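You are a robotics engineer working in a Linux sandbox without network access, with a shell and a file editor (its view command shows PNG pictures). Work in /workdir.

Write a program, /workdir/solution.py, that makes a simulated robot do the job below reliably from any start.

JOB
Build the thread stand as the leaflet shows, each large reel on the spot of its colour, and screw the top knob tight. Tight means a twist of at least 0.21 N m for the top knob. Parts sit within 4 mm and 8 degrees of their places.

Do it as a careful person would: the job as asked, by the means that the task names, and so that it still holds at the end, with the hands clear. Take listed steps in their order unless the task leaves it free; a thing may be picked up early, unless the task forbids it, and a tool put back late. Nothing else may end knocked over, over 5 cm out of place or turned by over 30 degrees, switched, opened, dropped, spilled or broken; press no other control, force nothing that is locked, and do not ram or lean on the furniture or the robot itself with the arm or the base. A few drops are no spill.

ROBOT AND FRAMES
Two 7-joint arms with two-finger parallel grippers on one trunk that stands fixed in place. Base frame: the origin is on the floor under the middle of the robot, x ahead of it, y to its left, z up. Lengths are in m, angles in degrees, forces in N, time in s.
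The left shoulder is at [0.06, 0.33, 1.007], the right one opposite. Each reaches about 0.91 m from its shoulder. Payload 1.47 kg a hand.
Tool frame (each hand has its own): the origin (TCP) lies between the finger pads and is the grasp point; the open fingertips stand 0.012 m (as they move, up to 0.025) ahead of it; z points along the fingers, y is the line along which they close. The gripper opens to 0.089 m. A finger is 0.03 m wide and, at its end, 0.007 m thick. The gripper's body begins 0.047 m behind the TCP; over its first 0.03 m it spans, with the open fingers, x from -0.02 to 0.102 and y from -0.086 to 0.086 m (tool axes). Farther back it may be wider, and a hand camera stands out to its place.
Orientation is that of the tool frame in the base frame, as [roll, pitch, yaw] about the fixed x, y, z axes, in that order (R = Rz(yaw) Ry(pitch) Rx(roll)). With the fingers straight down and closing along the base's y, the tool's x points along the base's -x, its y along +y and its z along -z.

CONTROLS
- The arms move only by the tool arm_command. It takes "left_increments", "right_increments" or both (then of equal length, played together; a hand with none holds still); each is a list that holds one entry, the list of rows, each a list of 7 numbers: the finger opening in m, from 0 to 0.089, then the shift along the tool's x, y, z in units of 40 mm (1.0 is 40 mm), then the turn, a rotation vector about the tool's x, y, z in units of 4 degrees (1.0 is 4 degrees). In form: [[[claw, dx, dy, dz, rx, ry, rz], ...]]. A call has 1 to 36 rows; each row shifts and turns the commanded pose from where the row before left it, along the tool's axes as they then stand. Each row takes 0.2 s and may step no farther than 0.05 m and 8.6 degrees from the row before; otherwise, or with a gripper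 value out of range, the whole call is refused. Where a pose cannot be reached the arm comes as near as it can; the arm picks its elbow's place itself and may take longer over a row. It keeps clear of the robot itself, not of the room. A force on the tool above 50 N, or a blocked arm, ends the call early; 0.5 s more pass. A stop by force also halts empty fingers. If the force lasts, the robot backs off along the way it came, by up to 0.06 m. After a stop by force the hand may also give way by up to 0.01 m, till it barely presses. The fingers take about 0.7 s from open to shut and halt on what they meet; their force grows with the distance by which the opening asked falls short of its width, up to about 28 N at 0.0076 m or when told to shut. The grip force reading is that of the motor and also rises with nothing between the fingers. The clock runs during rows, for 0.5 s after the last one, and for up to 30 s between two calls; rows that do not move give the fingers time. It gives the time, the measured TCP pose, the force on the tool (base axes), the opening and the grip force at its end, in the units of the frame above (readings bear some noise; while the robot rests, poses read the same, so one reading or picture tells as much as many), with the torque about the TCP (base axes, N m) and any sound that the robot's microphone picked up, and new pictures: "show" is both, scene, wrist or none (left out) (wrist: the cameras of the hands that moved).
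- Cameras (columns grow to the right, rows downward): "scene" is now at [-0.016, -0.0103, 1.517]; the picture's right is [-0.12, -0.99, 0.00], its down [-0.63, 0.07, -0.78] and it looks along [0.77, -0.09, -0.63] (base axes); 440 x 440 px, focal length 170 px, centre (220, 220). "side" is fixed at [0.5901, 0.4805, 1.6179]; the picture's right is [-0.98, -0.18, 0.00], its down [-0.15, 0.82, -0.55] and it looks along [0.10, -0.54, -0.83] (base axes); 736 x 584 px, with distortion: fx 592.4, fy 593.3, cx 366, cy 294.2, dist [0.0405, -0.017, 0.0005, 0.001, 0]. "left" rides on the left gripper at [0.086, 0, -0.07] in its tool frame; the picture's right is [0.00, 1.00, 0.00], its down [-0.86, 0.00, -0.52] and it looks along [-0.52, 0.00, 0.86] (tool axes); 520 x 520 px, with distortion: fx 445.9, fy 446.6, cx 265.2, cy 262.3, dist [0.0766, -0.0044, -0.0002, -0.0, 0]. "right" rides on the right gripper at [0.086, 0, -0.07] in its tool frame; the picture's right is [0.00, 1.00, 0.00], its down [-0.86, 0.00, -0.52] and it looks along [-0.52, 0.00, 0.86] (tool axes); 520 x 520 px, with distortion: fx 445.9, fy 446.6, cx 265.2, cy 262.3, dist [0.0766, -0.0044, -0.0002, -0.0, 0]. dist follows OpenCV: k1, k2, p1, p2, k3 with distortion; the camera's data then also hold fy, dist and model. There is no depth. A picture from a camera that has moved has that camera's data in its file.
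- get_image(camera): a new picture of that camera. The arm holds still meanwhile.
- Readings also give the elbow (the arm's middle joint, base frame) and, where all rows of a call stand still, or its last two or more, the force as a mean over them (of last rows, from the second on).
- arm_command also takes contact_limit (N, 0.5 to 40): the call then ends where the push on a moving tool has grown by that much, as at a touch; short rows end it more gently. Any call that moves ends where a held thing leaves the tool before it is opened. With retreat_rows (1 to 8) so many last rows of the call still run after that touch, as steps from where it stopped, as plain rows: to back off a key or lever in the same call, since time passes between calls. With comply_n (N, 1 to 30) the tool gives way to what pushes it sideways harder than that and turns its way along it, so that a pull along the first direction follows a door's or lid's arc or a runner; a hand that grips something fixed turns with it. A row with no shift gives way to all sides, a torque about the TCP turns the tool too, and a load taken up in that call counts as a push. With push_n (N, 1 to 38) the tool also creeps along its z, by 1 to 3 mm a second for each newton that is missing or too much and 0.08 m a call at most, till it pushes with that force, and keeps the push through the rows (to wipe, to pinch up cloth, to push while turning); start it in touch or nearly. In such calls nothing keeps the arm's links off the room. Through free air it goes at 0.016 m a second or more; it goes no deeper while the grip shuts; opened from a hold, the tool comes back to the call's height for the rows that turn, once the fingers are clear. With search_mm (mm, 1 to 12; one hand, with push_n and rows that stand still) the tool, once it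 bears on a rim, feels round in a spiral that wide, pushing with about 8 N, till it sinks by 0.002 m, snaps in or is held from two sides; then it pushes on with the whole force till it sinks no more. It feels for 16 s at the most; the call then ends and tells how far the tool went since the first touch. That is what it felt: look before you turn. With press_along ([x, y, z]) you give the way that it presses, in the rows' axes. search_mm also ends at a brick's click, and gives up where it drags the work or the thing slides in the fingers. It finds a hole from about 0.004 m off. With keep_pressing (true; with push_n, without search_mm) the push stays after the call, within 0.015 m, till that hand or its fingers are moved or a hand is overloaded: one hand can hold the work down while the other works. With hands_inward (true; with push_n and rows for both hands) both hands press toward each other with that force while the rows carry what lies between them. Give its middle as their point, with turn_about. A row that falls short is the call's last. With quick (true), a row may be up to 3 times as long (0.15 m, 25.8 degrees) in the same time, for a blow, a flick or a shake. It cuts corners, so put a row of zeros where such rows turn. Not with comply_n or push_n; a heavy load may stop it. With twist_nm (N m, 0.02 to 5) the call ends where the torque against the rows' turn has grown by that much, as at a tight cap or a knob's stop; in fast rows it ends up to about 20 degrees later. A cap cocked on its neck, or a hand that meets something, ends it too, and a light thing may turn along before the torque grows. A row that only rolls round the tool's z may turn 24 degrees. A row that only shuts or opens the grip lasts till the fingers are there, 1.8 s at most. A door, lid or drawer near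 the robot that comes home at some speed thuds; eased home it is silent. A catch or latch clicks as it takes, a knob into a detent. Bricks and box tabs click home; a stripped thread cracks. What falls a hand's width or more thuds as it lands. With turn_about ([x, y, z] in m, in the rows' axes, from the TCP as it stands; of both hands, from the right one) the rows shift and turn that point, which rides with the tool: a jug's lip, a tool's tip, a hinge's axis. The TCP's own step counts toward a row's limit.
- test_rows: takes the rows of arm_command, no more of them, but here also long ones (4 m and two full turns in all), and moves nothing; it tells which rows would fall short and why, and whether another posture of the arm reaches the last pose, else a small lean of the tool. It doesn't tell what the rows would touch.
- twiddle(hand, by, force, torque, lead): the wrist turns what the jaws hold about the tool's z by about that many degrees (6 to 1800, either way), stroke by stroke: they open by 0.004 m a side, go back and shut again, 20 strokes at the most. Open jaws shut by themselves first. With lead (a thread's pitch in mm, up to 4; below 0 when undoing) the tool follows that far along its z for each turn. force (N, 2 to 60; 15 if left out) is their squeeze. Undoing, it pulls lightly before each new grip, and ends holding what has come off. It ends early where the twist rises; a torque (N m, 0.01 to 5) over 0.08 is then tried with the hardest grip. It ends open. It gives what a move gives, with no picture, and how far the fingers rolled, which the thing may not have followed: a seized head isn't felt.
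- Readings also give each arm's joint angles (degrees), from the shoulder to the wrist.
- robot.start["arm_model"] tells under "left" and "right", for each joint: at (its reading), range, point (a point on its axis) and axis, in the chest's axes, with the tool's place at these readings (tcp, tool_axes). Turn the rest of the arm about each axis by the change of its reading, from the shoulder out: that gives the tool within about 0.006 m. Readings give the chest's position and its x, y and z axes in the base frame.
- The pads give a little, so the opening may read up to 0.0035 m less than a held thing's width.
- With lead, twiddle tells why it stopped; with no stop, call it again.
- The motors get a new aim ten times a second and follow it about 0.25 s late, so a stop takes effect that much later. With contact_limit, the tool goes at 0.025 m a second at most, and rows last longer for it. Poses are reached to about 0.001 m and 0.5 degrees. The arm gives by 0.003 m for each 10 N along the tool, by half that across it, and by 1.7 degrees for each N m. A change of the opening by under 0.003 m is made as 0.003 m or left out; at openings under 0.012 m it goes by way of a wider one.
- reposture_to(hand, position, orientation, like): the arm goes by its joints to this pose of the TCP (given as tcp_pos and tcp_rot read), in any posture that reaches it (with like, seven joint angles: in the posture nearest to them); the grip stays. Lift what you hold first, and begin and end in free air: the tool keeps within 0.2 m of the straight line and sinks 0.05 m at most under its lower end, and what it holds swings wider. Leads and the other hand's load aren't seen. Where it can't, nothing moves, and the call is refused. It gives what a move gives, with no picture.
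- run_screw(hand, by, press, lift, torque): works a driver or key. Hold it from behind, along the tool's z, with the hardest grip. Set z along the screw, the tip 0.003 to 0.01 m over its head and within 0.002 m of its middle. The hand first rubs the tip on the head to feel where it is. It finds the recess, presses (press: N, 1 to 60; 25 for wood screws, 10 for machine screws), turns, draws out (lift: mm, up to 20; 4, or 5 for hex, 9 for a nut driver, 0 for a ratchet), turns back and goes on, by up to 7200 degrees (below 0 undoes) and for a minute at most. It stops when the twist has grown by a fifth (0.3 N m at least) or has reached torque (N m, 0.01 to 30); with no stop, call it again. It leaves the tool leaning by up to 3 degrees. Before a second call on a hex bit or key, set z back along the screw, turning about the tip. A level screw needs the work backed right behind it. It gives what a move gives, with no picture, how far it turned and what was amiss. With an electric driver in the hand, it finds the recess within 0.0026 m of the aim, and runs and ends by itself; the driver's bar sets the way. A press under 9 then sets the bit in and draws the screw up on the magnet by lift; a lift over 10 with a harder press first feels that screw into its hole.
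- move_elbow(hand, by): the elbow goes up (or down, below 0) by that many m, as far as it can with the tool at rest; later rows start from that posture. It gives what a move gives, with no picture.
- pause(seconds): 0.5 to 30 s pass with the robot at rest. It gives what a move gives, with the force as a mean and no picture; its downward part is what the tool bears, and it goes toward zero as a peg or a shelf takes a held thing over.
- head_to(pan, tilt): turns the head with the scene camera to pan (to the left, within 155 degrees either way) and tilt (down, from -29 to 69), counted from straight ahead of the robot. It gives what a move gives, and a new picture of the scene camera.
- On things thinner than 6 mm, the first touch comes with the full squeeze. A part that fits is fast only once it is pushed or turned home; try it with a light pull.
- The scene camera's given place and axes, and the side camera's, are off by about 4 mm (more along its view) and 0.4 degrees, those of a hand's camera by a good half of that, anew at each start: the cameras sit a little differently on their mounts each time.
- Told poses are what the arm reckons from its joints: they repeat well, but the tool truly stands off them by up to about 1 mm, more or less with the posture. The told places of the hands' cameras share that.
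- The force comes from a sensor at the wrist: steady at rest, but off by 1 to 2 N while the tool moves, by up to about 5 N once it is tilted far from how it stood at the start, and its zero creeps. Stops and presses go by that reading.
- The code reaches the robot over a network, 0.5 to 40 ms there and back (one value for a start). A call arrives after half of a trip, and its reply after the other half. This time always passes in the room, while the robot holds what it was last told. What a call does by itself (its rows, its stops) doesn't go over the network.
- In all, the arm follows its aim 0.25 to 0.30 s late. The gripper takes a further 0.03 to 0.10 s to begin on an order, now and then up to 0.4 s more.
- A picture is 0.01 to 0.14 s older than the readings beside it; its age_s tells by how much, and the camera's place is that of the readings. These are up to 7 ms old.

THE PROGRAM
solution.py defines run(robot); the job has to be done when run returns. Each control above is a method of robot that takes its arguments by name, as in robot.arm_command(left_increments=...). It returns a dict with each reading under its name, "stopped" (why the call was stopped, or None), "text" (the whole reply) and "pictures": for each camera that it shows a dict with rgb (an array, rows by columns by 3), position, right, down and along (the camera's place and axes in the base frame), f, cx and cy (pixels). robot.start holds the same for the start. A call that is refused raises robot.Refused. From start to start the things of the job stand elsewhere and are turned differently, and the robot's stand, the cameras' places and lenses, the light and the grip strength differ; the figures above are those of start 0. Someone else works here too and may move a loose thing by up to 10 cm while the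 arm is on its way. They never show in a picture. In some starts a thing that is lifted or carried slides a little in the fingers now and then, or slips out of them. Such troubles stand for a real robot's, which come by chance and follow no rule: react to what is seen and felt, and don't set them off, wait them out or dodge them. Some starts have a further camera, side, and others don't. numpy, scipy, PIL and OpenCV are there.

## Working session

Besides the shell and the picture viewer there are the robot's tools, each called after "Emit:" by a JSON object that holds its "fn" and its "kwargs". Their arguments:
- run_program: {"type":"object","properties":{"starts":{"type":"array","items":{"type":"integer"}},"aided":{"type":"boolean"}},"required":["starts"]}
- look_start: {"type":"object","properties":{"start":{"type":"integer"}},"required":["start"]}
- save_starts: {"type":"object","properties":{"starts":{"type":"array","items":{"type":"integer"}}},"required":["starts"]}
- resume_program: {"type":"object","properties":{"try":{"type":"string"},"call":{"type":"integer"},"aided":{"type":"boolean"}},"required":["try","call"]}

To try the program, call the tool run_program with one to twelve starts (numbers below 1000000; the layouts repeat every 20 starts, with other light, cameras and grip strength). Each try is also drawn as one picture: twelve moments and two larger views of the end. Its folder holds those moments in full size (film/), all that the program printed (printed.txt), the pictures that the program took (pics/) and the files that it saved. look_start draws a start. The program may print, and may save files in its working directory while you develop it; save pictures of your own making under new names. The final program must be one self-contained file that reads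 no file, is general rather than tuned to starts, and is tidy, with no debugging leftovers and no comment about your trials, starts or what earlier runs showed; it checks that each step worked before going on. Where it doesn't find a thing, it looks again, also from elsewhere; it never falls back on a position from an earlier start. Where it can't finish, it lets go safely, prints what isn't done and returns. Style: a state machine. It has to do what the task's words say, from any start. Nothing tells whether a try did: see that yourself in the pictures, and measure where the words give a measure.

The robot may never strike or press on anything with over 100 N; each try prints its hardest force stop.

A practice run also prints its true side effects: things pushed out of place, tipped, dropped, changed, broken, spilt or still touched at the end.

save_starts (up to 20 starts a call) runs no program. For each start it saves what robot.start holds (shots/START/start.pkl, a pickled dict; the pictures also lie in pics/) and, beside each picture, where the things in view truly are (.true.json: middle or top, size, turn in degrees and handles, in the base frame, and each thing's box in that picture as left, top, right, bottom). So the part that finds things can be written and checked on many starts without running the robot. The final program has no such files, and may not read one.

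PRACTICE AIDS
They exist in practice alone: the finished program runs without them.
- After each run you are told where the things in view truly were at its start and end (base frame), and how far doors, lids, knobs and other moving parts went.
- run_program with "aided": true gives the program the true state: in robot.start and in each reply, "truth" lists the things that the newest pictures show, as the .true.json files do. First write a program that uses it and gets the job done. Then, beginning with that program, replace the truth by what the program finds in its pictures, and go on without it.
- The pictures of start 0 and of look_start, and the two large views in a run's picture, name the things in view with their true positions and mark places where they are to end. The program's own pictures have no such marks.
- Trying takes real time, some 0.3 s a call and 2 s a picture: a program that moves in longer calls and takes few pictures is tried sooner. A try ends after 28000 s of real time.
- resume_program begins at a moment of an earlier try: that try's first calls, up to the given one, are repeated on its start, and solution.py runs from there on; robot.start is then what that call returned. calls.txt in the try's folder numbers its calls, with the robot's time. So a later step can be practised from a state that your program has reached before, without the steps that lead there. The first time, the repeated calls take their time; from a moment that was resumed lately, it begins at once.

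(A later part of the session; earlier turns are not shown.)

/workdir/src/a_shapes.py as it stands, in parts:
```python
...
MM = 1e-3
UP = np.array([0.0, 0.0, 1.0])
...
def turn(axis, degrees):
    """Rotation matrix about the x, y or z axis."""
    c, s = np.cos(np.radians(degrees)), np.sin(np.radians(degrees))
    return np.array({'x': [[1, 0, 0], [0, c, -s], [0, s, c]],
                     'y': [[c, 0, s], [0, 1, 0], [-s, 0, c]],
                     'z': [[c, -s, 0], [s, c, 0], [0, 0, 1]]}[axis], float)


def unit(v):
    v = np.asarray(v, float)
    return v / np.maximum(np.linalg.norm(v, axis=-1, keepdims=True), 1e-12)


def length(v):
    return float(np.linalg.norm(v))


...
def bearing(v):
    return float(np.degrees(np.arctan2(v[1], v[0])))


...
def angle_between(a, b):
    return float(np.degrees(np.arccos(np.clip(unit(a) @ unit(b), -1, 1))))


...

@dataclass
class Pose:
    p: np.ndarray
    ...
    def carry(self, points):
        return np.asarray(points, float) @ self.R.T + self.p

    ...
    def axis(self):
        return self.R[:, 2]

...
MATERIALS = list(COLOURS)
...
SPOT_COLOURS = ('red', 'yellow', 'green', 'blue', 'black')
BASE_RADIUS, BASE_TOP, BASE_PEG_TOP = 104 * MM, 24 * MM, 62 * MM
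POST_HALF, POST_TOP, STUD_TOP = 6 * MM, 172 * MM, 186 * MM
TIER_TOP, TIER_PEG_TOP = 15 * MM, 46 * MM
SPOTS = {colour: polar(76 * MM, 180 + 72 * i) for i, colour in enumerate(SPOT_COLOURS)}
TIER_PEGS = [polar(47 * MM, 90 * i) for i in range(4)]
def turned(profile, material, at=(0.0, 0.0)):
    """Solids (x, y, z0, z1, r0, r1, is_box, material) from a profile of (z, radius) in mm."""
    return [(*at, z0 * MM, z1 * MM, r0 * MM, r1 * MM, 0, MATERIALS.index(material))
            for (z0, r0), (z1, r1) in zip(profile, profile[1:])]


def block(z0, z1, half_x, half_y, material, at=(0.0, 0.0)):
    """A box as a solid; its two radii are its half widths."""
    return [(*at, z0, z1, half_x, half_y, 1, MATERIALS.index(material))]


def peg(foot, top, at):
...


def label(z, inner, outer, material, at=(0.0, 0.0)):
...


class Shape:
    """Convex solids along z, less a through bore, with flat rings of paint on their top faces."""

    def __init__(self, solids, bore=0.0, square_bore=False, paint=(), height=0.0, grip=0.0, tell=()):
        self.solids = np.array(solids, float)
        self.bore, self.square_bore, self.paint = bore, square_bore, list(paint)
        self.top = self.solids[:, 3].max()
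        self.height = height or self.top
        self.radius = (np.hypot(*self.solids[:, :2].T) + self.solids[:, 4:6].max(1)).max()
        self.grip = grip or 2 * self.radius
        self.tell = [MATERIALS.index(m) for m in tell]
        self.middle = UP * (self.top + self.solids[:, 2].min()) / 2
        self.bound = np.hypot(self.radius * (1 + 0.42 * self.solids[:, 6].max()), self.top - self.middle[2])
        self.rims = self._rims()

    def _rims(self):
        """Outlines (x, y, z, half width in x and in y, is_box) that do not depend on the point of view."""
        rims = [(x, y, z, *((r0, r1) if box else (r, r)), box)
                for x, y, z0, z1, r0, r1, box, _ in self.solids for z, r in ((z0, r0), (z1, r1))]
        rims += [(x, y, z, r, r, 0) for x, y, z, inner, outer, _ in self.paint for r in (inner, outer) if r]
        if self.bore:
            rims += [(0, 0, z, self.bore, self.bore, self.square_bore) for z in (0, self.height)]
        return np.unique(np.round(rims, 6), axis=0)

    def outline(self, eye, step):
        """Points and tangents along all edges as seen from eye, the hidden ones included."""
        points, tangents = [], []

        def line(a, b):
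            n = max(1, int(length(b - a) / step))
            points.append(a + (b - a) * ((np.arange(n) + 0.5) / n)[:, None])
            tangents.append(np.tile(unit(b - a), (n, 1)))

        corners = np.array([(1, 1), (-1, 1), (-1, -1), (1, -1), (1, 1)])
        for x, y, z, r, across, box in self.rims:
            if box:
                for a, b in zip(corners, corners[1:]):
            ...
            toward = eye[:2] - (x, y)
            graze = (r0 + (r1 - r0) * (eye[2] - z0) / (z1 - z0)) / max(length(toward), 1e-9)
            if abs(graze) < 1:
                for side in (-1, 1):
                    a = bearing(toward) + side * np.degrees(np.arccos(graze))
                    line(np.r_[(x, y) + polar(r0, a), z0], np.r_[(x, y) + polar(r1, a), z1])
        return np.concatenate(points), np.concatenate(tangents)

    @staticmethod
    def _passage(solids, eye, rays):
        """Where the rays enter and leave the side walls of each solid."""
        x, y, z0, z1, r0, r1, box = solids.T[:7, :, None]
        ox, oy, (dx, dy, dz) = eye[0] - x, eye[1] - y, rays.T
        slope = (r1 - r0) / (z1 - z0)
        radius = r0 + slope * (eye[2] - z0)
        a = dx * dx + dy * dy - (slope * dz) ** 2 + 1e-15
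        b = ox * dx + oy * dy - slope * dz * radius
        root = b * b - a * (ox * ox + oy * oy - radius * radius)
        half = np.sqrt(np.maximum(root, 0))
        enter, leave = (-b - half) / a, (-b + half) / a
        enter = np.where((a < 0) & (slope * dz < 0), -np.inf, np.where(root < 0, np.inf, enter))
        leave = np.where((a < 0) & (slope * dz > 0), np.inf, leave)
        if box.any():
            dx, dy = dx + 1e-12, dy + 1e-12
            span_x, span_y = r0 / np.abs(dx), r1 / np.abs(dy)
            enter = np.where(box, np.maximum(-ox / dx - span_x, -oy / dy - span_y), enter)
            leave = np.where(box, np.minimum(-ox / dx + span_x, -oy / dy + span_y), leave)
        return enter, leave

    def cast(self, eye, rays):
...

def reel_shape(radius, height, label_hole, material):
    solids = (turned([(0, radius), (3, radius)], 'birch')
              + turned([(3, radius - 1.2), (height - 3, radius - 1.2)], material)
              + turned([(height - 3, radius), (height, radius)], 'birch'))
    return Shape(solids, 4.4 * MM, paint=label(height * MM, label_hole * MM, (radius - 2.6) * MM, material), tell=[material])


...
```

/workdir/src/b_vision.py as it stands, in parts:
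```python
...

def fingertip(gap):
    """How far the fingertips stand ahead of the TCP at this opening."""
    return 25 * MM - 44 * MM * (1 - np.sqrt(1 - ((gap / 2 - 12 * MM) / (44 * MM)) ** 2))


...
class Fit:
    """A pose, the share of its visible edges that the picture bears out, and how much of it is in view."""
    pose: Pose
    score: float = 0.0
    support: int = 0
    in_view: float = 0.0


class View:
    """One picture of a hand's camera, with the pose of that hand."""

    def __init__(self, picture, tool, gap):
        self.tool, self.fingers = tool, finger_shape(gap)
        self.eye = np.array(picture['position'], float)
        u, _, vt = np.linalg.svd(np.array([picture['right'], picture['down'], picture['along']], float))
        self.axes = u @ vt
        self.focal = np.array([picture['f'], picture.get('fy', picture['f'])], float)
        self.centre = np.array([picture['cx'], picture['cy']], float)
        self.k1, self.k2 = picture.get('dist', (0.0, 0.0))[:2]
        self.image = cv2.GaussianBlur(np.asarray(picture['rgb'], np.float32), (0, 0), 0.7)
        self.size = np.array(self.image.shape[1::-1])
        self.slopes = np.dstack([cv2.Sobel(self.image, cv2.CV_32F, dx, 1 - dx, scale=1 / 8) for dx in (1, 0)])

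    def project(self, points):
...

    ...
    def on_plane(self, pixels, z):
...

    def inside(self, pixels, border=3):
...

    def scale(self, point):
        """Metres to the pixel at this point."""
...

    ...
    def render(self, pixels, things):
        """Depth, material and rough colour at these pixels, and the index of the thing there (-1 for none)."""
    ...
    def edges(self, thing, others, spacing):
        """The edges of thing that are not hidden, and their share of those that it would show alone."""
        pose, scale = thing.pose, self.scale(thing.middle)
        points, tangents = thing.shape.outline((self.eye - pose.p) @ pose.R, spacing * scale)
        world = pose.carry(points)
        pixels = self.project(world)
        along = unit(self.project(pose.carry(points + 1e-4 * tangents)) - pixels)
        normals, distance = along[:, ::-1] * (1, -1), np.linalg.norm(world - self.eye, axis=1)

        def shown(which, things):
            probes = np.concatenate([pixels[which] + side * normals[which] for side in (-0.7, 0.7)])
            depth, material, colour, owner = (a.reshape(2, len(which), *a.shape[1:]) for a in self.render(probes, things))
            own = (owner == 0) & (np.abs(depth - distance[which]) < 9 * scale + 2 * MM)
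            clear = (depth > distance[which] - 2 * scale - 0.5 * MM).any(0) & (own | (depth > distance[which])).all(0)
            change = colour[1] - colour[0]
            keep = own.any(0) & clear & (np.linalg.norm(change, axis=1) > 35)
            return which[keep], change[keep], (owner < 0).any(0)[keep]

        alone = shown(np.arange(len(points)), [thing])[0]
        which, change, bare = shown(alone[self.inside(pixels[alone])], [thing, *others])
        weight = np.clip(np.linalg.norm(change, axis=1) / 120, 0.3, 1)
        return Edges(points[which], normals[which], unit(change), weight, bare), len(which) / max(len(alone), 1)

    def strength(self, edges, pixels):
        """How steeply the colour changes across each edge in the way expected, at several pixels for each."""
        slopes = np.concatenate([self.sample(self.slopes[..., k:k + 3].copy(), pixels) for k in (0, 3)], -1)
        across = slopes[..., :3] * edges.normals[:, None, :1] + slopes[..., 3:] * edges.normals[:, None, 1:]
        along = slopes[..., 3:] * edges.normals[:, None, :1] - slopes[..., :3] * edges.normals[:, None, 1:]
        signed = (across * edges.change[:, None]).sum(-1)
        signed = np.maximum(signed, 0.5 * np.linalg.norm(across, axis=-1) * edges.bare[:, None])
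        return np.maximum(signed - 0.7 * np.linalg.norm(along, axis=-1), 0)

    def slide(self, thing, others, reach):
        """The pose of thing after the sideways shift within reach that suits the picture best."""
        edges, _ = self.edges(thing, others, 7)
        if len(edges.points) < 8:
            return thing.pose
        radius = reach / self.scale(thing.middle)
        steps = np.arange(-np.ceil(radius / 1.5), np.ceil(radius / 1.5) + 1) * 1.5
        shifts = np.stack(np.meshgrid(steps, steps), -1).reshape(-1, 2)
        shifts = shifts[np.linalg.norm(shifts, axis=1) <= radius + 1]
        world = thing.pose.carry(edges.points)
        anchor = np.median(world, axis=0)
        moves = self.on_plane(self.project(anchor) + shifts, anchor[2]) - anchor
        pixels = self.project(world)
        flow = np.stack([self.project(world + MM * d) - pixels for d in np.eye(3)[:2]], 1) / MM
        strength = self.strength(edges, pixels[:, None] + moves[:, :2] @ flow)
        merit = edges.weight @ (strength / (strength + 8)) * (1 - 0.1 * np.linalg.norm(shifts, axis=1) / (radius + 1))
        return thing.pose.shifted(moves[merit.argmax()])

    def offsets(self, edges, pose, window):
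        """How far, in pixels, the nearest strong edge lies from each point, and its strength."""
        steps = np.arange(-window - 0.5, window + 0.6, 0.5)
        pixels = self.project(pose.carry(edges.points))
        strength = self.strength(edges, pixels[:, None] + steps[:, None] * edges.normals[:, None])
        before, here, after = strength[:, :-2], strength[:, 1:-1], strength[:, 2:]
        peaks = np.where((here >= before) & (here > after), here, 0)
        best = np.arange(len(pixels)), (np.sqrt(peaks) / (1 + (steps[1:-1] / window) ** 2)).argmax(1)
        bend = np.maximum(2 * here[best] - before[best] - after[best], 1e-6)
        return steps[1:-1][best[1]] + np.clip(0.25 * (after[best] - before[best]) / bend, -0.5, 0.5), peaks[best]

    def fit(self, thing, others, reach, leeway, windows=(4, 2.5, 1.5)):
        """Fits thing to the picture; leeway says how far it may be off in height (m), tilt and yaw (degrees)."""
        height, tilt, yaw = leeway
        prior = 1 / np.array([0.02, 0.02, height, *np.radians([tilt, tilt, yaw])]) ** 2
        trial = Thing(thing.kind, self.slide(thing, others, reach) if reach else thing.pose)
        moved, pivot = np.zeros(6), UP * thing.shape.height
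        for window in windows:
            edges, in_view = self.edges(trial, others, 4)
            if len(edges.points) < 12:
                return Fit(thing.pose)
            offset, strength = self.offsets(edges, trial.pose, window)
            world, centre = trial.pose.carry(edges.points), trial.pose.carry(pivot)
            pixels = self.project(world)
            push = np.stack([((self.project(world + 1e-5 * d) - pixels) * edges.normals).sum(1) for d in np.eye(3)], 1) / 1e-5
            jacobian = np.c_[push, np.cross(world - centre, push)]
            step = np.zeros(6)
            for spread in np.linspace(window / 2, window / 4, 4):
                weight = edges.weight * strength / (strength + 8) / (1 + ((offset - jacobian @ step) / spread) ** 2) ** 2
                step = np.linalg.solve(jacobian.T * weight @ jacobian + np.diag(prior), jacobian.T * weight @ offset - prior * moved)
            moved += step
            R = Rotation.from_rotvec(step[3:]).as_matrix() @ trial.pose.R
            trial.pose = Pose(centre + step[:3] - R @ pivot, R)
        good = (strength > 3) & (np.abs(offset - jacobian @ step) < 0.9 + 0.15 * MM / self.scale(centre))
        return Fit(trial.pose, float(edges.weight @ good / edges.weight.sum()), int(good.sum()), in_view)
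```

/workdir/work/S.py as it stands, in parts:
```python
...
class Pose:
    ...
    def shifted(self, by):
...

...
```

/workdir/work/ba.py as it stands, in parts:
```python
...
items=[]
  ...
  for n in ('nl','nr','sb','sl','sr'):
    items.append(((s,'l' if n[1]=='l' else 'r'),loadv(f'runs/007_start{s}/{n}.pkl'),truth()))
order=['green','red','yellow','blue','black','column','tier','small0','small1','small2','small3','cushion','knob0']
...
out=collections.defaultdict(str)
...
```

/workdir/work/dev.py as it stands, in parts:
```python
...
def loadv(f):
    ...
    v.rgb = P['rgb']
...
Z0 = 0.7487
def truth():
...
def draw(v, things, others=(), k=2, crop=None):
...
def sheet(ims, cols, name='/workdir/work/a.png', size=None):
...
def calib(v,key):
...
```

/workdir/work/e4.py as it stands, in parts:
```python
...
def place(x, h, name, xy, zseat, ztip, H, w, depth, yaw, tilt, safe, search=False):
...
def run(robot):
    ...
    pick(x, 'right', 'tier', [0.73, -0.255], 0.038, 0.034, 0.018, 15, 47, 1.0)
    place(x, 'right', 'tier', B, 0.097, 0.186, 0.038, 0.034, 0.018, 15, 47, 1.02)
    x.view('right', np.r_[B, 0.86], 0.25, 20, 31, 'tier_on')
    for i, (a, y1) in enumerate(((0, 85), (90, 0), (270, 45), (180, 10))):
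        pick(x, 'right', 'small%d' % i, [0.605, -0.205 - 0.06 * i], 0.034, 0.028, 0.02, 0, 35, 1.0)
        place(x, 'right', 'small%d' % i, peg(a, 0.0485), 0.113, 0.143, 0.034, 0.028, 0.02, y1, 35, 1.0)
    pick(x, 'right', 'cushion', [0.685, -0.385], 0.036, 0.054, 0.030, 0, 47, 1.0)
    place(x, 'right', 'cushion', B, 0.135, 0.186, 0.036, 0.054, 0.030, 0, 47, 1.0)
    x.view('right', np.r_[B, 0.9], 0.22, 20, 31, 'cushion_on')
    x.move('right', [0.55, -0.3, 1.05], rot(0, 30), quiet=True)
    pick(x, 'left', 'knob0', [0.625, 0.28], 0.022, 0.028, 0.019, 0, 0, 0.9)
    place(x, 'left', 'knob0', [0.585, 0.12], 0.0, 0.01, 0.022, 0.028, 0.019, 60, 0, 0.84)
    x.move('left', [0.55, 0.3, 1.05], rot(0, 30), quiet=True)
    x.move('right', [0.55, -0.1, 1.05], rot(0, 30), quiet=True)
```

```bash
cd /workdir
python3 - <<'E'
s=open('src/a_shapes.py').read()
a=s.index("class Shape:"); b=s.index("    def _rims(self):")
s=s[:a]+'''class Shape:
    """Convex solids along z, less a through bore, with flat rings of paint on their top faces.

    face is the height of the outline that shows best from above, tell are the materials by whose colour it
    is known, period is the turn after which it looks the same, and the fingers take it by its width grip,
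    down to depth under its height.
    """

    def __init__(self, solids, bore=0.0, square_bore=False, paint=(), tell=(), period=0,
                 height=0.0, face=0.0, grip=0.0, depth=0.0):
        self.solids = np.array(solids, float)
        self.bore, self.square_bore, self.paint, self.period = bore, square_bore, list(paint), period
        self.top = self.solids[:, 3].max()
        self.height = height or self.top
        self.face = face or self.top
        self.radius = (np.hypot(*self.solids[:, :2].T) + self.solids[:, 4:6].max(1)).max()
        self.grip, self.depth = grip or 2 * self.radius, depth
        self.tell = [MATERIALS.index(m) for m in tell]
        self.middle = UP * (self.top + self.solids[:, 2].min()) / 2
        self.bound = np.hypot(self.radius * (1 + 0.42 * self.solids[:, 6].max()), self.top - self.middle[2])
        self.rims, self.pillars = self._rims(), self._pillars()

    def _pillars(self):
        """Upright cylinders (x, y, top, radius) that together hold the shape."""
        x, y, _, top, r0, r1, box, _ = self.solids.T
        pillars = np.unique(np.c_[x, y, top, np.where(box, np.hypot(r0, r1), np.maximum(r0, r1))], axis=0)
        return np.array([p for p in pillars if ((pillars[:, :2] == p[:2]) & (pillars[:, 2:] >= p[2:])).all(1).sum() == 1])

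'''+s[b:]
a=s.index("def reel_shape")
s=s[:a]+'''def reel_shape(radius, height, label_hole, depth, material):
    solids = (turned([(0, radius), (3, radius)], 'birch')
              + turned([(3, radius - 1.2), (height - 3, radius - 1.2)], material)
              + turned([(height - 3, radius), (height, radius)], 'birch'))
    paint = label(height * MM, label_hole * MM, (radius - 2.6) * MM, material)
    return Shape(solids, 4.4 * MM, paint=paint, tell=[material], depth=depth * MM)


STUD = turned([(172, 3), (184, 3), (186, 2)], 'steel')
SHAPES = {colour: reel_shape(18, 50, 5.6, 25, colour) for colour in SPOT_COLOURS}
SHAPES['small'] = reel_shape(14, 34, 5, 21, 'cream')
SHAPES['column'] = Shape(
    turned([(0, 15), (8, 15), (10, 13.5), (16, 15), (59, 15), (65, 13.5), (67, 15), (75, 15)], 'post'),
    9 * MM, tell=['post'], depth=30 * MM)
SHAPES['tier'] = Shape(
    turned([(0, 65.5), (15, 65.5)], 'wood') + turned([(15, 16.2), (38, 16.2)], 'wood')
    + [s for at in TIER_PEGS for s in peg(TIER_TOP, TIER_PEG_TOP, at)],
    6.3 * MM, square_bore=True, tell=['wood'], period=90, height=38 * MM, face=TIER_TOP, grip=33 * MM, depth=19 * MM)
SHAPES['cushion'] = Shape(
    turned([(0, 26), (10, 27)], 'wood')
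    + turned([(10, 25), (17, 26.6), (23, 26.7), (29, 25.8), (35, 19)], 'velvet')
    + turned([(35, 13.6), (36, 13.6)], 'wood'), 9 * MM, tell=['velvet'], face=32.5 * MM, depth=31 * MM)
SHAPES['knob'] = Shape(turned([(0, 11), (3, 13), (18.6, 13.6), (22, 11)], 'brass'),
                       tell=['brass'], face=20 * MM, depth=17 * MM)
SHAPES['base'] = Shape(
    turned([(0, 104), (21.5, 104), (24, 101.5)], 'walnut')
    + [s for at in SPOTS.values() for s in peg(BASE_TOP, BASE_PEG_TOP, at)]
    + block(BASE_TOP, POST_TOP, POST_HALF, POST_HALF, 'post') + STUD,
    paint=label(BASE_TOP, 0, 100.5 * MM, 'white')
    + [ring for colour, at in SPOTS.items() for ring in label(BASE_TOP, 0, 22 * MM, colour, at)],
    tell=SPOT_COLOURS, period=360, face=BASE_TOP, grip=2 * POST_HALF, depth=75 * MM)
SHAPES['stud'] = Shape(block(POST_TOP - 10 * MM, POST_TOP, POST_HALF, POST_HALF, 'post') + STUD)
KIT = [*SPOT_COLOURS, 'column', 'tier', *['small'] * 4, 'cushion', 'knob']


@dataclass(eq=False)
class Thing:
    """A part, where it was last seen, and the seat on the stand that it has taken, if any."""
    kind: str
    pose: Pose
    seat: object = None

    @classmethod
    def resting(cls, kind, xy, level, R):
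        """The part with its middle over xy, turned by R, as it rests on a top at this level."""
        shape, upright = SHAPES[kind], min(abs(R[2, 2]), 1)
        z = level + upright * shape.middle[2] + np.sqrt(1 - upright ** 2) * shape.radius
        return cls(kind, Pose(np.r_[xy, z] - R @ shape.middle, R))

    @property
    def shape(self):
        return SHAPES[self.kind]

    @property
    def middle(self):
        return self.pose.carry(self.shape.middle)

    @property
    def tilt(self):
        return angle_between(self.pose.axis, UP)

    def flipped(self):
        R = self.pose.R @ turn('x', 180)
        return Thing(self.kind, Pose(self.middle - R @ self.shape.middle, R))

    def pillars(self):
        """Upright cylinders (x, y, top, radius) that together hold the part."""
        shape = self.shape
        if self.tilt < 10:
            return np.c_[self.pose.carry(shape.pillars[:, :3]), shape.pillars[:, 3]]
        spine = self.pose.carry(np.outer(np.linspace(0.1, 0.9, 4), UP * shape.top))
        bulge = shape.radius * np.sin(np.radians(self.tilt)) + 0.1 * shape.top * abs(self.pose.axis[2])
        return np.c_[spine + UP * bulge, np.full(len(spine), shape.radius)]

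    def overlaps(self, other):
        """Whether the two would have to share the same room."""
        def cores(thing):
            return thing.pose.carry(np.outer(np.linspace(0.2, 0.8, 3), UP * thing.shape.face))
        apart = cores(self)[:, None] - cores(other)
        aside = np.hypot(apart[..., 0], apart[..., 1]) < 0.8 * (self.shape.radius + other.shape.radius)
        return bool((aside & (np.abs(apart[..., 2]) < 0.13 * (self.shape.face + other.shape.face))).any())
'''
open('src/a_shapes.py','w').write(s)

s=open('src/b_vision.py').read()
s=s.replace('''def fingertip(gap):''','''FINGER_OUTLINE = MM * np.array([
    [(12.5, 44.2, 10.6), (-11.5, 44.2, 10.6)], [(-13.85, 44.2, 6), (-13.85, 44.2, -13)],
    [(15.6, 51.8, 8), (15.6, 51.8, 2)], [(15.6, 47.5, 10.55), (15.6, 51.5, 10.55)]])


def fingertip(gap):''')
s=s.replace('''@dataclass
class Edges:''','''def tint(rgb):
    """Colours in a form that depends little on the light."""
    total = rgb.sum(-1, keepdims=True) + 3
    return np.concatenate([rgb / total, 0.12 * np.log(total)], -1)


@dataclass
class Edges:''')
s=s.replace('''    support: int = 0
    in_view: float = 0.0
''','''    support: int = 0
    in_view: float = 0.0

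    @property
    def evidence(self):
        return self.support * (1 - 0.45 / max(self.score, 0.01))
''')
s=s.replace("def __init__(self, picture, tool, gap):","def __init__(self, picture, tool, gap, mount=np.zeros(3)):")
s=s.replace("self.eye = np.array(picture['position'], float)","self.eye = np.array(picture['position'], float) + tool.R @ mount")
s=s.replace("self.slopes = np.dstack([cv2.Sobel(self.image, cv2.CV_32F, dx, 1 - dx, scale=1 / 8) for dx in (1, 0)])","self.slopes = self.gradients(self.image)")
s=s.replace('''    @staticmethod
    def sample(image, pixels):
        grid = np.asarray(pixels, np.float32).reshape(len(pixels), -1, 2)
        return cv2.remap(image, grid, None, cv2.INTER_LINEAR).reshape(*pixels.shape[:-1], -1)
''','''    @staticmethod
    def gradients(image):
        return [cv2.Sobel(image, cv2.CV_32F, dx, 1 - dx, scale=1 / 8) for dx in (1, 0)]

    @staticmethod
    def sample(image, pixels):
        grid = np.asarray(pixels, np.float32).reshape(len(pixels), -1, 2)
        return cv2.remap(image, grid, None, cv2.INTER_LINEAR).reshape(*pixels.shape[:-1], -1)

    def across(self, pose, points, tangents):
        """The pixels of these points of an outline, and the directions across it in the picture."""
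        pixels = self.project(pose.carry(points))
        return pixels, unit(self.project(pose.carry(points + 1e-4 * tangents)) - pixels)[:, ::-1] * (1, -1)
''')
s=s.replace('''        world = pose.carry(points)
        pixels = self.project(world)
        along = unit(self.project(pose.carry(points + 1e-4 * tangents)) - pixels)
        normals, distance = along[:, ::-1] * (1, -1), np.linalg.norm(world - self.eye, axis=1)
''','''        pixels, normals = self.across(pose, points, tangents)
        distance = np.linalg.norm(pose.carry(points) - self.eye, axis=1)
''')
s=s.replace('''        slopes = np.concatenate([self.sample(self.slopes[..., k:k + 3].copy(), pixels) for k in (0, 3)], -1)
        across = slopes[..., :3] * edges.normals[:, None, :1] + slopes[..., 3:] * edges.normals[:, None, 1:]
        along = slopes[..., 3:] * edges.normals[:, None, :1] - slopes[..., :3] * edges.normals[:, None, 1:]
''','''        right, down = (self.sample(slope, pixels) for slope in self.slopes)
        nx, ny = edges.normals.T[:, :, None, None]
        across, along = right * nx + down * ny, down * nx - right * ny
''')
s+='''
    def discolour(self, thing, others):
        """How far the colours by which thing is known are from those in the picture."""
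        steps = np.linspace(-1, 1, 32) * thing.shape.bound / self.scale(thing.middle)
        pixels = self.project(thing.middle) + np.stack(np.meshgrid(steps, steps), -1).reshape(-1, 2)
        pixels = pixels[self.inside(pixels)]
        _, material, colour, owner = self.render(pixels, [thing, *others])
        telling = (owner == 0) & np.isin(material, thing.shape.tell)
        if telling.sum() < 5:
            return 0.1
        seen = self.sample(self.image, pixels[telling])
        return float(np.median(np.linalg.norm(tint(seen) - tint(colour[telling]), axis=1)))

    def mount_error(self):
        """How far the camera sits off its told place, by the wide open fingers; None if they don't show well."""
        points = np.concatenate([np.linspace(a, b, 8) for a, b in FINGER_OUTLINE])
        tangents = np.repeat(unit(FINGER_OUTLINE[:, 1] - FINGER_OUTLINE[:, 0]), 8, axis=0)
        points, tangents = (np.r_[a, a * (1, -1, 1)] for a in (points, tangents))
        pixels, normals = self.across(self.tool, points, tangents)
        on_finger = self.project(self.tool.carry(np.sign(points) * (0, 46 * MM, 0) + (0, 0, 3 * MM)))
        normals *= np.sign(((pixels - on_finger) * normals).sum(1, keepdims=True))
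        edges = Edges(points, normals, unit(np.ones_like(points)), np.ones(len(points)), np.zeros(len(points)))
        best = np.zeros(3)
        for step, count in ((0.6 * MM, 14), (0.2 * MM, 4), (0.05 * MM, 4)):
            errors = best + step * np.array(list(itertools.product(range(-count, count + 1), repeat=3)))
            strength = self.strength(edges, self.project(self.tool.carry(points[:, None] - errors)))
            choice = (strength / (strength + 8)).sum(0).argmax()
            best = errors[choice]
        return best if (strength[:, choice] > 2).mean() > 0.7 else None


class Finder:
    """Looks for parts anywhere in a view."""
    UPRIGHT = [np.eye(3)]
    INVERTED = [turn('x', 180)]
    LYING = [turn('z', yaw) @ turn('y', 90) for yaw in range(0, 180, 15)]

    def __init__(self, view):
        self.view, self.maps = view, {}

    def edge_map(self, z):
        """The picture's edges as laid on the plane at z: the cells' places and size, and the edges' doubled angles."""
        if z not in self.maps:
            view = self.view
            centre = view.on_plane(view.centre, z)
            cell = max(view.scale(centre), 0.6 * MM)
            corners = view.on_plane(np.array([(0, 0), (0, 1), (1, 0), (1, 1)]) * view.size, z)
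            low, high = np.maximum(corners.min(0), centre - 330 * cell), np.minimum(corners.max(0), centre + 330 * cell)
            places = np.stack(np.meshgrid(np.arange(low[0], high[0], cell), np.arange(low[1], high[1], cell)), -1)
            pixels = view.project(np.dstack([places, np.full(places.shape[:2], z)]))
            gx, gy = view.gradients(view.sample(view.image, pixels))
            power = (gx * gx + gy * gy).sum(-1)
            weight = view.inside(pixels) / (power + 30)
            doubled = [cv2.GaussianBlur(a.sum(-1) * weight, (0, 0), 1) for a in (gy * gy - gx * gx, -2 * gx * gy)]
            self.maps[z] = places, cell, doubled
        return self.maps[z]

    def likely(self, kind, level, R):
        """How well the outline of the part, resting at this level, matches at each place."""
        thing = Thing.resting(kind, (0, 0), level, R)
        shape, pose = thing.shape, thing.pose
        lying = abs(R[2, 2]) < 0.5
        z = thing.middle[2] if lying else level + (shape.face if R[2, 2] > 0 else shape.top)
        places, cell, doubled = self.edge_map(round(z, 3))
        points, tangents = shape.outline(10 * R[2], cell)
        points, tangents = pose.carry(points), tangents @ R.T
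        near = np.abs(points[:, 2] - z) < (0.8 * shape.radius if lying else 4 * MM)
        cells = np.round(points[near, :2] / cell).astype(int)
        half, (tx, ty) = np.abs(cells).max(), tangents[near, :2].T
        match = 0
        for image, values in zip(doubled, (tx * tx - ty * ty, 2 * tx * ty)):
            kernel = np.zeros((2 * half + 1, 2 * half + 1))
            np.add.at(kernel, (cells[:, 1] + half, cells[:, 0] + half), values / len(values))
            match = match + cv2.filter2D(image, -1, kernel, borderType=cv2.BORDER_CONSTANT)
        peaks = (match == cv2.dilate(match, np.ones((9, 9)))) & (match > 0.12)
        return [(m, xy, level, R) for m, xy in zip(match[peaks], places[peaks])]

    def guesses(self, kind, levels, postures, known, allowed, count):
        """The most likely poses of the part in room that is not yet taken."""
        peaks = [peak for level in levels for R in postures for peak in self.likely(kind, level, R)]
        found = []
        for _, xy, level, R in sorted(peaks, key=lambda peak: -peak[0])[:400]:
            thing = Thing.resting(kind, xy, level, R)
            repeated = any(length(thing.middle - other.middle) < 10 * MM for other in found)
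            if allowed(xy) and not repeated and not any(thing.overlaps(other) for other in known):
                found.append(thing)
                if len(found) == count:
                    break
        return found

    def prove(self, guess, known, leeway):
        """The guess fitted to the picture, with its evidence; None if the picture doesn't bear it out."""
        view, kinds = self.view, SPOT_COLOURS if guess.kind in SPOT_COLOURS else [guess.kind]
        guess = min((Thing(kind, guess.pose) for kind in kinds), key=lambda thing: view.discolour(thing, known))
        guess.pose = view.fit(guess, known, 5 * MM, leeway, (4, 2.5)).pose
        trials = [guess] if guess.kind in ('base', 'tier', 'column') else [guess, guess.flipped()]
        if guess.shape.period:
            def merit(thing):
                return view.fit(thing, known, 0, leeway, (4,)).score - view.discolour(thing, known)
            turns = [turn('z', yaw) @ guess.pose.R for yaw in range(0, guess.shape.period, 6)]
            trials = [max((Thing(guess.kind, Pose(guess.pose.p, R)) for R in turns), key=merit)]
        fit = max((view.fit(thing, known, 0, leeway) for thing in trials), key=lambda fit: fit.evidence)
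        thing = Thing(guess.kind, fit.pose)
        if fit.score > 0.6 and fit.in_view > 0.45 and view.discolour(thing, known) < 0.17:
            return fit.evidence, thing
        return None

    def find(self, wanted, levels, postures, known, leeway, allowed=lambda xy: True):
        """Those of the wanted kinds of parts that rest in one of these postures on one of these levels."""
        wanted, proofs, found = list(wanted), [], []
        alike = [SPOT_COLOURS[0] if kind in SPOT_COLOURS else kind for kind in wanted]
        for kind in dict.fromkeys(alike):
            count = alike.count(kind) + (2 if SHAPES[kind].period else 6)
            proofs += [self.prove(guess, known, leeway)
                       for guess in self.guesses(kind, levels, postures, known, allowed, count)]
        for _, thing in sorted(filter(None, proofs), key=lambda proof: -proof[0]):
            if thing.kind in wanted and not any(thing.overlaps(other) for other in [*known, *found]):
                wanted.remove(thing.kind)
                found.append(thing)
        return found
'''
open('src/b_vision.py','w').write(s)
E
cat >> work/dev.py <<'E'
def mounted(f,fc):
    m=loadv(fc).mount_error(); v=loadv(f); v.eye=v.eye+v.tool.R@m; return v
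def desc(t): return '%s(%.0f,%.0f,%.1f;t%.0f y%.0f)'%(t.kind,t.middle[0]*1e3,t.middle[1]*1e3,(t.pose.p[2]-Z0)*1e3,t.tilt,t.pose.yaw if t.tilt<45 else bearing(t.pose.axis))
E
cat > work/t6.py <<'E'
from dev import *
T=truth()
for s in range(1,9):
    f=f'runs/007_start{s}/sb.pkl'; v=mounted(f,f'runs/007_start{s}/sr.pkl'); t0=time.time()
    b=Finder(v).find(['base'],np.arange(.6,.9,.008),Finder.UPRIGHT,[],(.02,.3,5)); print(s,[desc(t) for t in b],'%.1fs'%(time.time()-t0),end=' ')
    known=list(b); lv=b[0].pose.p[2]; want=list(KIT)
    for n in ('sl','sr'):
        f=f'runs/007_start{s}/{n}.pkl'; v=mounted(f,f); t0=time.time()
        r=Finder(v).find(want,[lv],Finder.UPRIGHT,known,(.001,.3,5)); known+=r
        for t in r: want.remove(t.kind)
        print('%.1fs'%(time.time()-t0),end=' ')
    print('missing',want,'err',[round(min(length((t.middle-o.middle)[:2]) for o in T if o.kind==t.kind)*1e3,1) for t in known],[desc(t) for t in known if t.kind=='tier' or t.tilt>5])
E
python3 work/t6.py
```

```text
1 ['base(800,-50,-0.2;t0 y0)'] 6.1s 1.9s 1.6s missing ['knob'] err [0.5, 1.5, 1.6, 1.7, 1.2, 1.5, 1.2, 0.9, 0.6, 1.3, 0.9, 0.7, 0.6] ['tier(730,-254,1.5;t0 y0)', 'small(604,-204,33.7;t180 y26)']
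2 ['base(800,-51,0.3;t0 y-0)'] 6.1s 1.9s 1.7s missing ['knob'] err [1.1, 0.7, 0.8, 0.5, 0.5, 0.1, 0.8, 0.8, 0.5, 0.3, 0.4, 0.6, 0.9] ['tier(730,-256,1.6;t0 y-0)']
3 ['base(801,-50,0.1;t0 y-0)'] 6.0s 2.0s 1.5s missing ['knob'] err [1.3, 2.7, 2.7, 2.3, 2.7, 2.4, 1.3, 0.9, 1.1, 1.0, 0.9, 1.3, 1.5] ['tier(731,-255,1.2;t0 y-0)']
4 ['base(800,-48,0.1;t0 y0)'] 6.1s 1.9s 1.6s missing ['knob'] err [1.6, 0.3, 0.5, 0.4, 0.8, 0.8, 1.9, 1.8, 1.7, 2.1, 1.6, 1.6, 1.6] ['tier(730,-253,2.2;t0 y0)', 'small(605,-203,34.0;t180 y36)', 'small(605,-263,34.1;t180 y39)']
5 ['base(800,-52,-1.2;t0 y-0)'] 6.1s 1.9s 1.6s missing ['knob'] err [1.6, 1.1, 1.1, 1.4, 1.4, 1.4, 1.4, 1.9, 1.6, 0.3, 1.3, 1.9, 1.0] ['tier(729,-256,0.9;t0 y-1)', 'small(605,-205,32.6;t180 y62)']
6 ['base(799,-49,-1.0;t0 y0)'] 6.3s 2.0s 1.6s missing ['knob'] err [1.9, 1.2, 1.5, 1.3, 1.1, 0.8, 1.9, 1.5, 1.7, 2.1, 2.1, 1.4, 2.0] ['tier(728,-255,-0.2;t0 y0)']
7 ['base(800,-49,-0.5;t0 y0)'] 5.9s 1.9s 1.3s missing [] err [0.7, 1.1, 1.0, 0.9, 0.8, 0.7, 1.2, 0.6, 0.3, 0.1, 0.5, 0.4, 0.5, 0.6] ['tier(730,-254,0.8;t0 y-0)']
8 ['base(801,-50,-0.6;t0 y0)'] 5.8s 1.9s 1.5s missing ['knob'] err [0.7, 2.2, 2.2, 2.3, 1.5, 2.2, 0.8, 0.9, 1.0, 0.8, 0.8, 1.0, 0.8] ['tier(730,-254,1.2;t0 y0)', 'small(606,-204,33.3;t180 y54)']
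```

```bash
cd /workdir; sed -i "s/turned(\[(0, 65.5), (15, 65.5)\]/turned([(0, 65.7), (15, 65.7)]/" src/a_shapes.py
python3 - <<'E'
s=open('src/b_vision.py').read()
s=s.replace("trials = [guess] if guess.kind in ('base', 'tier', 'column') else [guess, guess.flipped()]","trials = [guess, guess.flipped()] if 45 < guess.tilt < 135 else [guess]")
open('src/b_vision.py','w').write(s)
E
cat > work/t7.py <<'E'
from dev import *
ims=[]
v=calib(loadv('runs/006_start0/base_top.pkl'),(0,'r'))
b=Finder(v).find(['base'],[Z0],Finder.UPRIGHT,[],(.002,.3,5))[0]; print(desc(b))
for n in ('tier_on','cushion_on'):
    v=calib(loadv(f'runs/006_start0/{n}.pkl'),(0,'r'))
    base=Thing('base',b.pose); known=[base]+[Thing(c,b.pose@Pose(np.r_[SPOTS[c],.024])) for c in ('red','green','blue','black')]+[Thing('column',b.pose@Pose(UP*.024)),Thing('tier',b.pose@Pose(UP*.099))]
    if n=='cushion_on': known+=[Thing('cushion',b.pose@Pose(UP*.137))]
    for t in known:
        r=v.fit(t,[o for o in known if o is not t],.008,(.002,.3,5)); print(' ',desc(Thing(t.kind,r.pose)),round(r.score,2),r.support,round(r.in_view,2),end='')
        if r.score>.5: t.pose=r.pose
    t0=time.time()
    r=Finder(v).find(['yellow','small','small','small','small'],[Z0,Z0+.024,Z0+.114],Finder.UPRIGHT+Finder.LYING,known,(.002,2,10)); print('\n',[desc(t) for t in r],time.time()-t0)
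    ims.append(draw(v,known+r))
sheet(ims,2,size=800)
E
python3 work/t7.py
```

```text
base(665,-41,0.4;t0 y-0)
  base(660,-42,-0.0;t0 y2) 0.79 167 0.3  red(585,-39,24.4;t0 y-0) 0.61 38 0.39  green(721,-90,24.2;t0 y-0) 0.98 40 0.24  blue(724,-1,24.2;t0 y-0) 0.98 31 0.18  black(640,30,24.4;t0 y-0) 0.91 51 0.32  column(665,-41,24.4;t0 y-0) 0.0 0 0.0  tier(661,-43,100.9;t0 y-2) 0.81 178 0.93
 [] 3.7092573642730713
  base(659,-42,-0.1;t0 y-1) 0.82 239 0.35  red(584,-39,24.6;t0 y-0) 0.47 35 0.46  green(721,-88,24.2;t0 y-0) 0.96 33 0.21  blue(721,1,24.2;t0 y-0) 0.98 30 0.18  black(637,31,24.4;t0 y-0) 0.86 50 0.35  column(665,-41,24.4;t0 y-0) 0.0 0 0.0  tier(659,-42,100.7;t0 y2) 0.55 143 0.94  cushion(659,-43,138.6;t0 y-0) 0.98 246 1.0
 ['small(611,-38,113.1;t0 y0)', 'small(662,5,113.3;t0 y0)'] 3.8383190631866455
```

View /workdir/work/a.png

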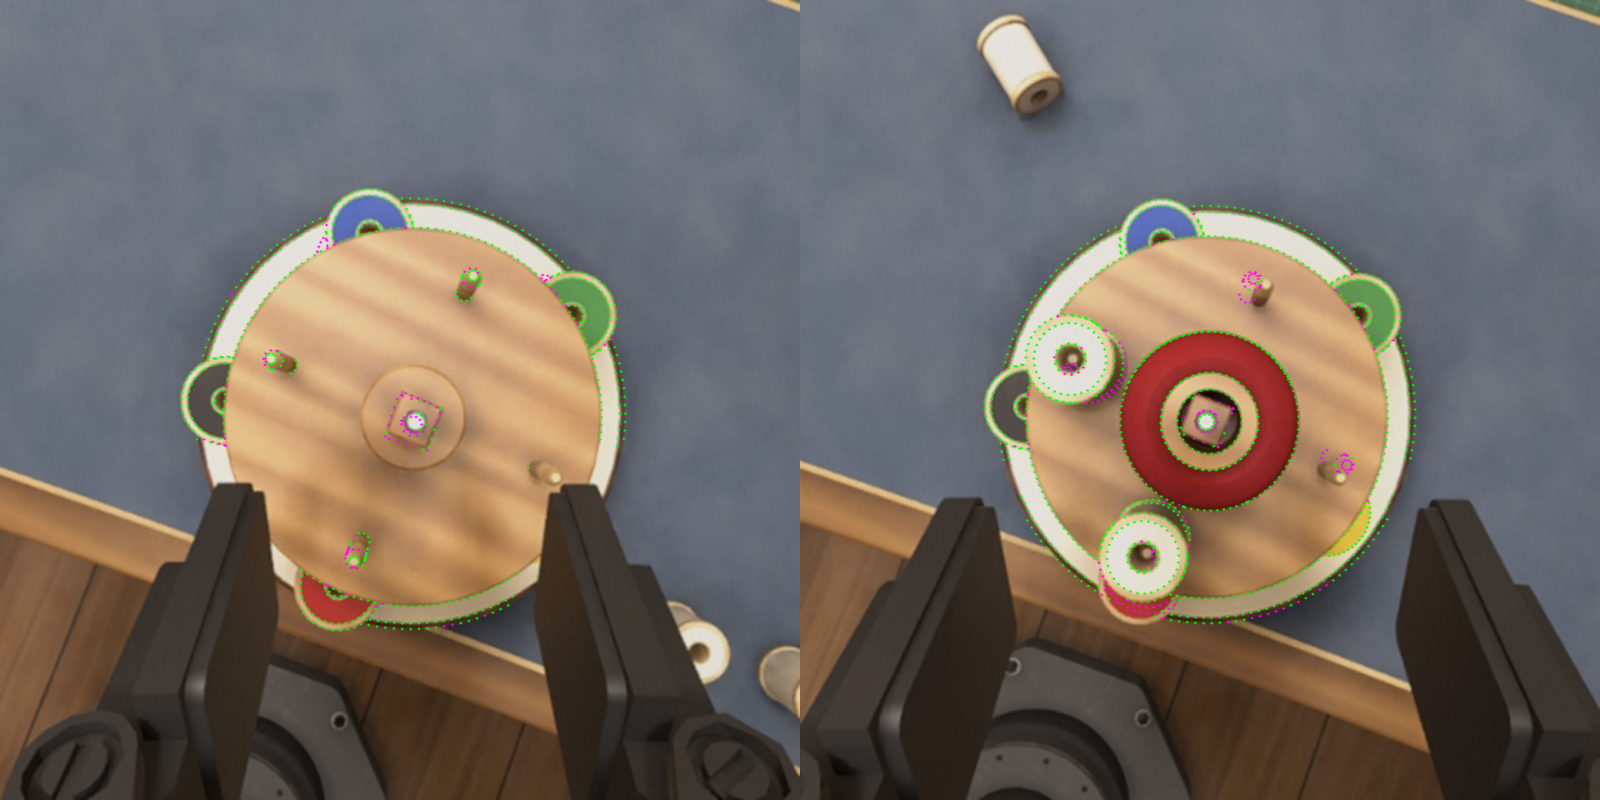

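```bash
cd /workdir; python3 - <<'E'
s=open('src/b_vision.py').read()
a=s.index("    def slide("); b=s.index("    def offsets(")
s=s[:a]+'''    def slide(self, thing, others, reach, yaw):
        """The pose of thing after the sideways shift within reach, and the turn within yaw, that suit the picture."""
        edges, _ = self.edges(thing, others, 5)
        if len(edges.points) < 8:
            return thing.pose

        def best(pixels, remoteness):
            strength = self.strength(edges, pixels)
            return (edges.weight @ (strength / (strength + 8)) * (1 - 0.1 * remoteness)).argmax()

        world = thing.pose.carry(edges.points)
        anchor, pixels = np.median(world, axis=0), self.project(world)
        radius = reach / self.scale(anchor) + 1
        steps = np.arange(-np.ceil(radius / 1.5), np.ceil(radius / 1.5) + 1) * 1.5
        shifts = np.stack(np.meshgrid(steps, steps), -1).reshape(-1, 2)
        shifts = shifts[np.linalg.norm(shifts, axis=1) <= radius]
        moves = self.on_plane(self.project(anchor) + shifts, anchor[2]) - anchor
        flow = np.stack([self.project(world + MM * d) - pixels for d in np.eye(3)[:2]], 1) / MM
        pose = thing.pose.shifted(moves[best(pixels[:, None] + moves[:, :2] @ flow, np.linalg.norm(shifts, axis=1) / radius)])
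        if thing.shape.period or 45 < thing.tilt < 135:
            shares, middle = np.linspace(-1, 1, 21), pose.carry(thing.shape.middle)
            poses = [Pose(middle, turn('z', share * yaw)) @ pose.shifted(-middle) for share in shares]
            pose = poses[best(np.stack([self.project(p.carry(edges.points)) for p in poses], 1), np.abs(shares))]
        return pose

'''+s[b:]
s=s.replace("self.slide(thing, others, reach) if reach","self.slide(thing, others, reach, yaw) if reach")
open('src/b_vision.py','w').write(s)
E
cat >> work/t7.py <<'E'
F=Finder(v); known+=r
for g in F.guesses('small',[Z0],F.LYING,known,lambda xy:True,8):
    f=v.fit(g,known,.005,(.002,2,10)); f2=v.fit(g.flipped(),known,.005,(.002,2,10)); print(desc(g),desc(Thing('small',f.pose)),round(f.score,2),round(f2.score,2),f.support,round(f.in_view,2),round(v.discolour(Thing('small',f.pose),known),2))
print(v.on_plane(np.array([143,42.]),Z0+.014))
E
python3 work/t7.py
```

```text
base(665,-41,0.4;t0 y-0)
  base(661,-43,-0.0;t0 y1) 0.8 165 0.29  red(585,-39,24.4;t0 y-0) 0.63 39 0.39  green(721,-90,24.2;t0 y-0) 0.98 40 0.24  blue(724,-1,24.2;t0 y-0) 0.98 31 0.18  black(640,30,24.4;t0 y-0) 0.95 53 0.32  column(665,-41,24.4;t0 y-0) 0.0 0 0.0  tier(661,-43,100.9;t0 y-2) 0.86 182 0.9
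 [] 3.5742714405059814
  base(659,-42,-0.1;t0 y-1) 0.82 239 0.35  red(584,-39,24.6;t0 y-0) 0.47 35 0.46  green(721,-88,24.2;t0 y-0) 0.96 33 0.21  blue(721,1,24.2;t0 y-0) 0.98 30 0.18  black(637,31,24.4;t0 y-0) 0.86 50 0.35  column(665,-41,24.4;t0 y-0) 0.0 0 0.0  tier(659,-42,100.7;t0 y-4) 0.76 204 0.94  cushion(659,-43,138.6;t0 y-0) 0.98 246 1.0
 ['small(611,-38,113.1;t0 y0)', 'small(662,5,113.3;t0 y0)'] 3.7795183658599854
small(795,110,14.0;t90 y45) small(793,108,14.0;t90 y51) 0.5 0.47 46 1.0 0.02
small(550,85,14.0;t90 y0) small(550,85,14.0;t90 y0) 0.0 0.0 0 0.0 0.1
small(591,-251,14.0;t90 y135) small(591,-251,14.0;t90 y135) 0.0 0.0 0 0.0 0.1
small(470,75,14.0;t90 y75) small(470,75,14.0;t90 y75) 0.0 0.0 0 0.0 0.1
small(621,-154,14.0;t90 y75) small(625,-150,14.0;t90 y73) 0.4 0.4 7 0.35 0.13
small(775,-71,14.0;t90 y165) small(774,-73,14.0;t90 y165) 0.11 0.11 7 0.73 0.11
small(773,86,14.0;t90 y45) small(771,81,14.0;t90 y49) 0.22 0.21 20 1.0 0.12
small(550,22,14.0;t90 y0) small(554,16,14.0;t90 y0) 0.25 0.25 6 0.63 0.14
[0.79129742 0.10574283 0.7627    ]
```

```bash
cd /workdir; cat >> work/t7.py <<'E'
g=F.guesses('small',[Z0],F.LYING,known,lambda xy:True,8)[0]; ims=[]
ims.append(draw(v,[g],k=6,crop=(v.project(g.middle),45)))
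for i in range(2):
    f=v.fit(g,known,.005,(.002,2,10)); g.pose=f.pose; print(desc(g),f.score); ims.append(draw(v,[g],k=6,crop=(v.project(g.middle),45)))
sheet(ims,3,size=450)
E
python3 work/t7.py | tail -2
```

```text
small(793,108,14.0;t90 y51) 0.49614510593428396
small(791,105,14.1;t90 y52) 0.7516347434768407
```

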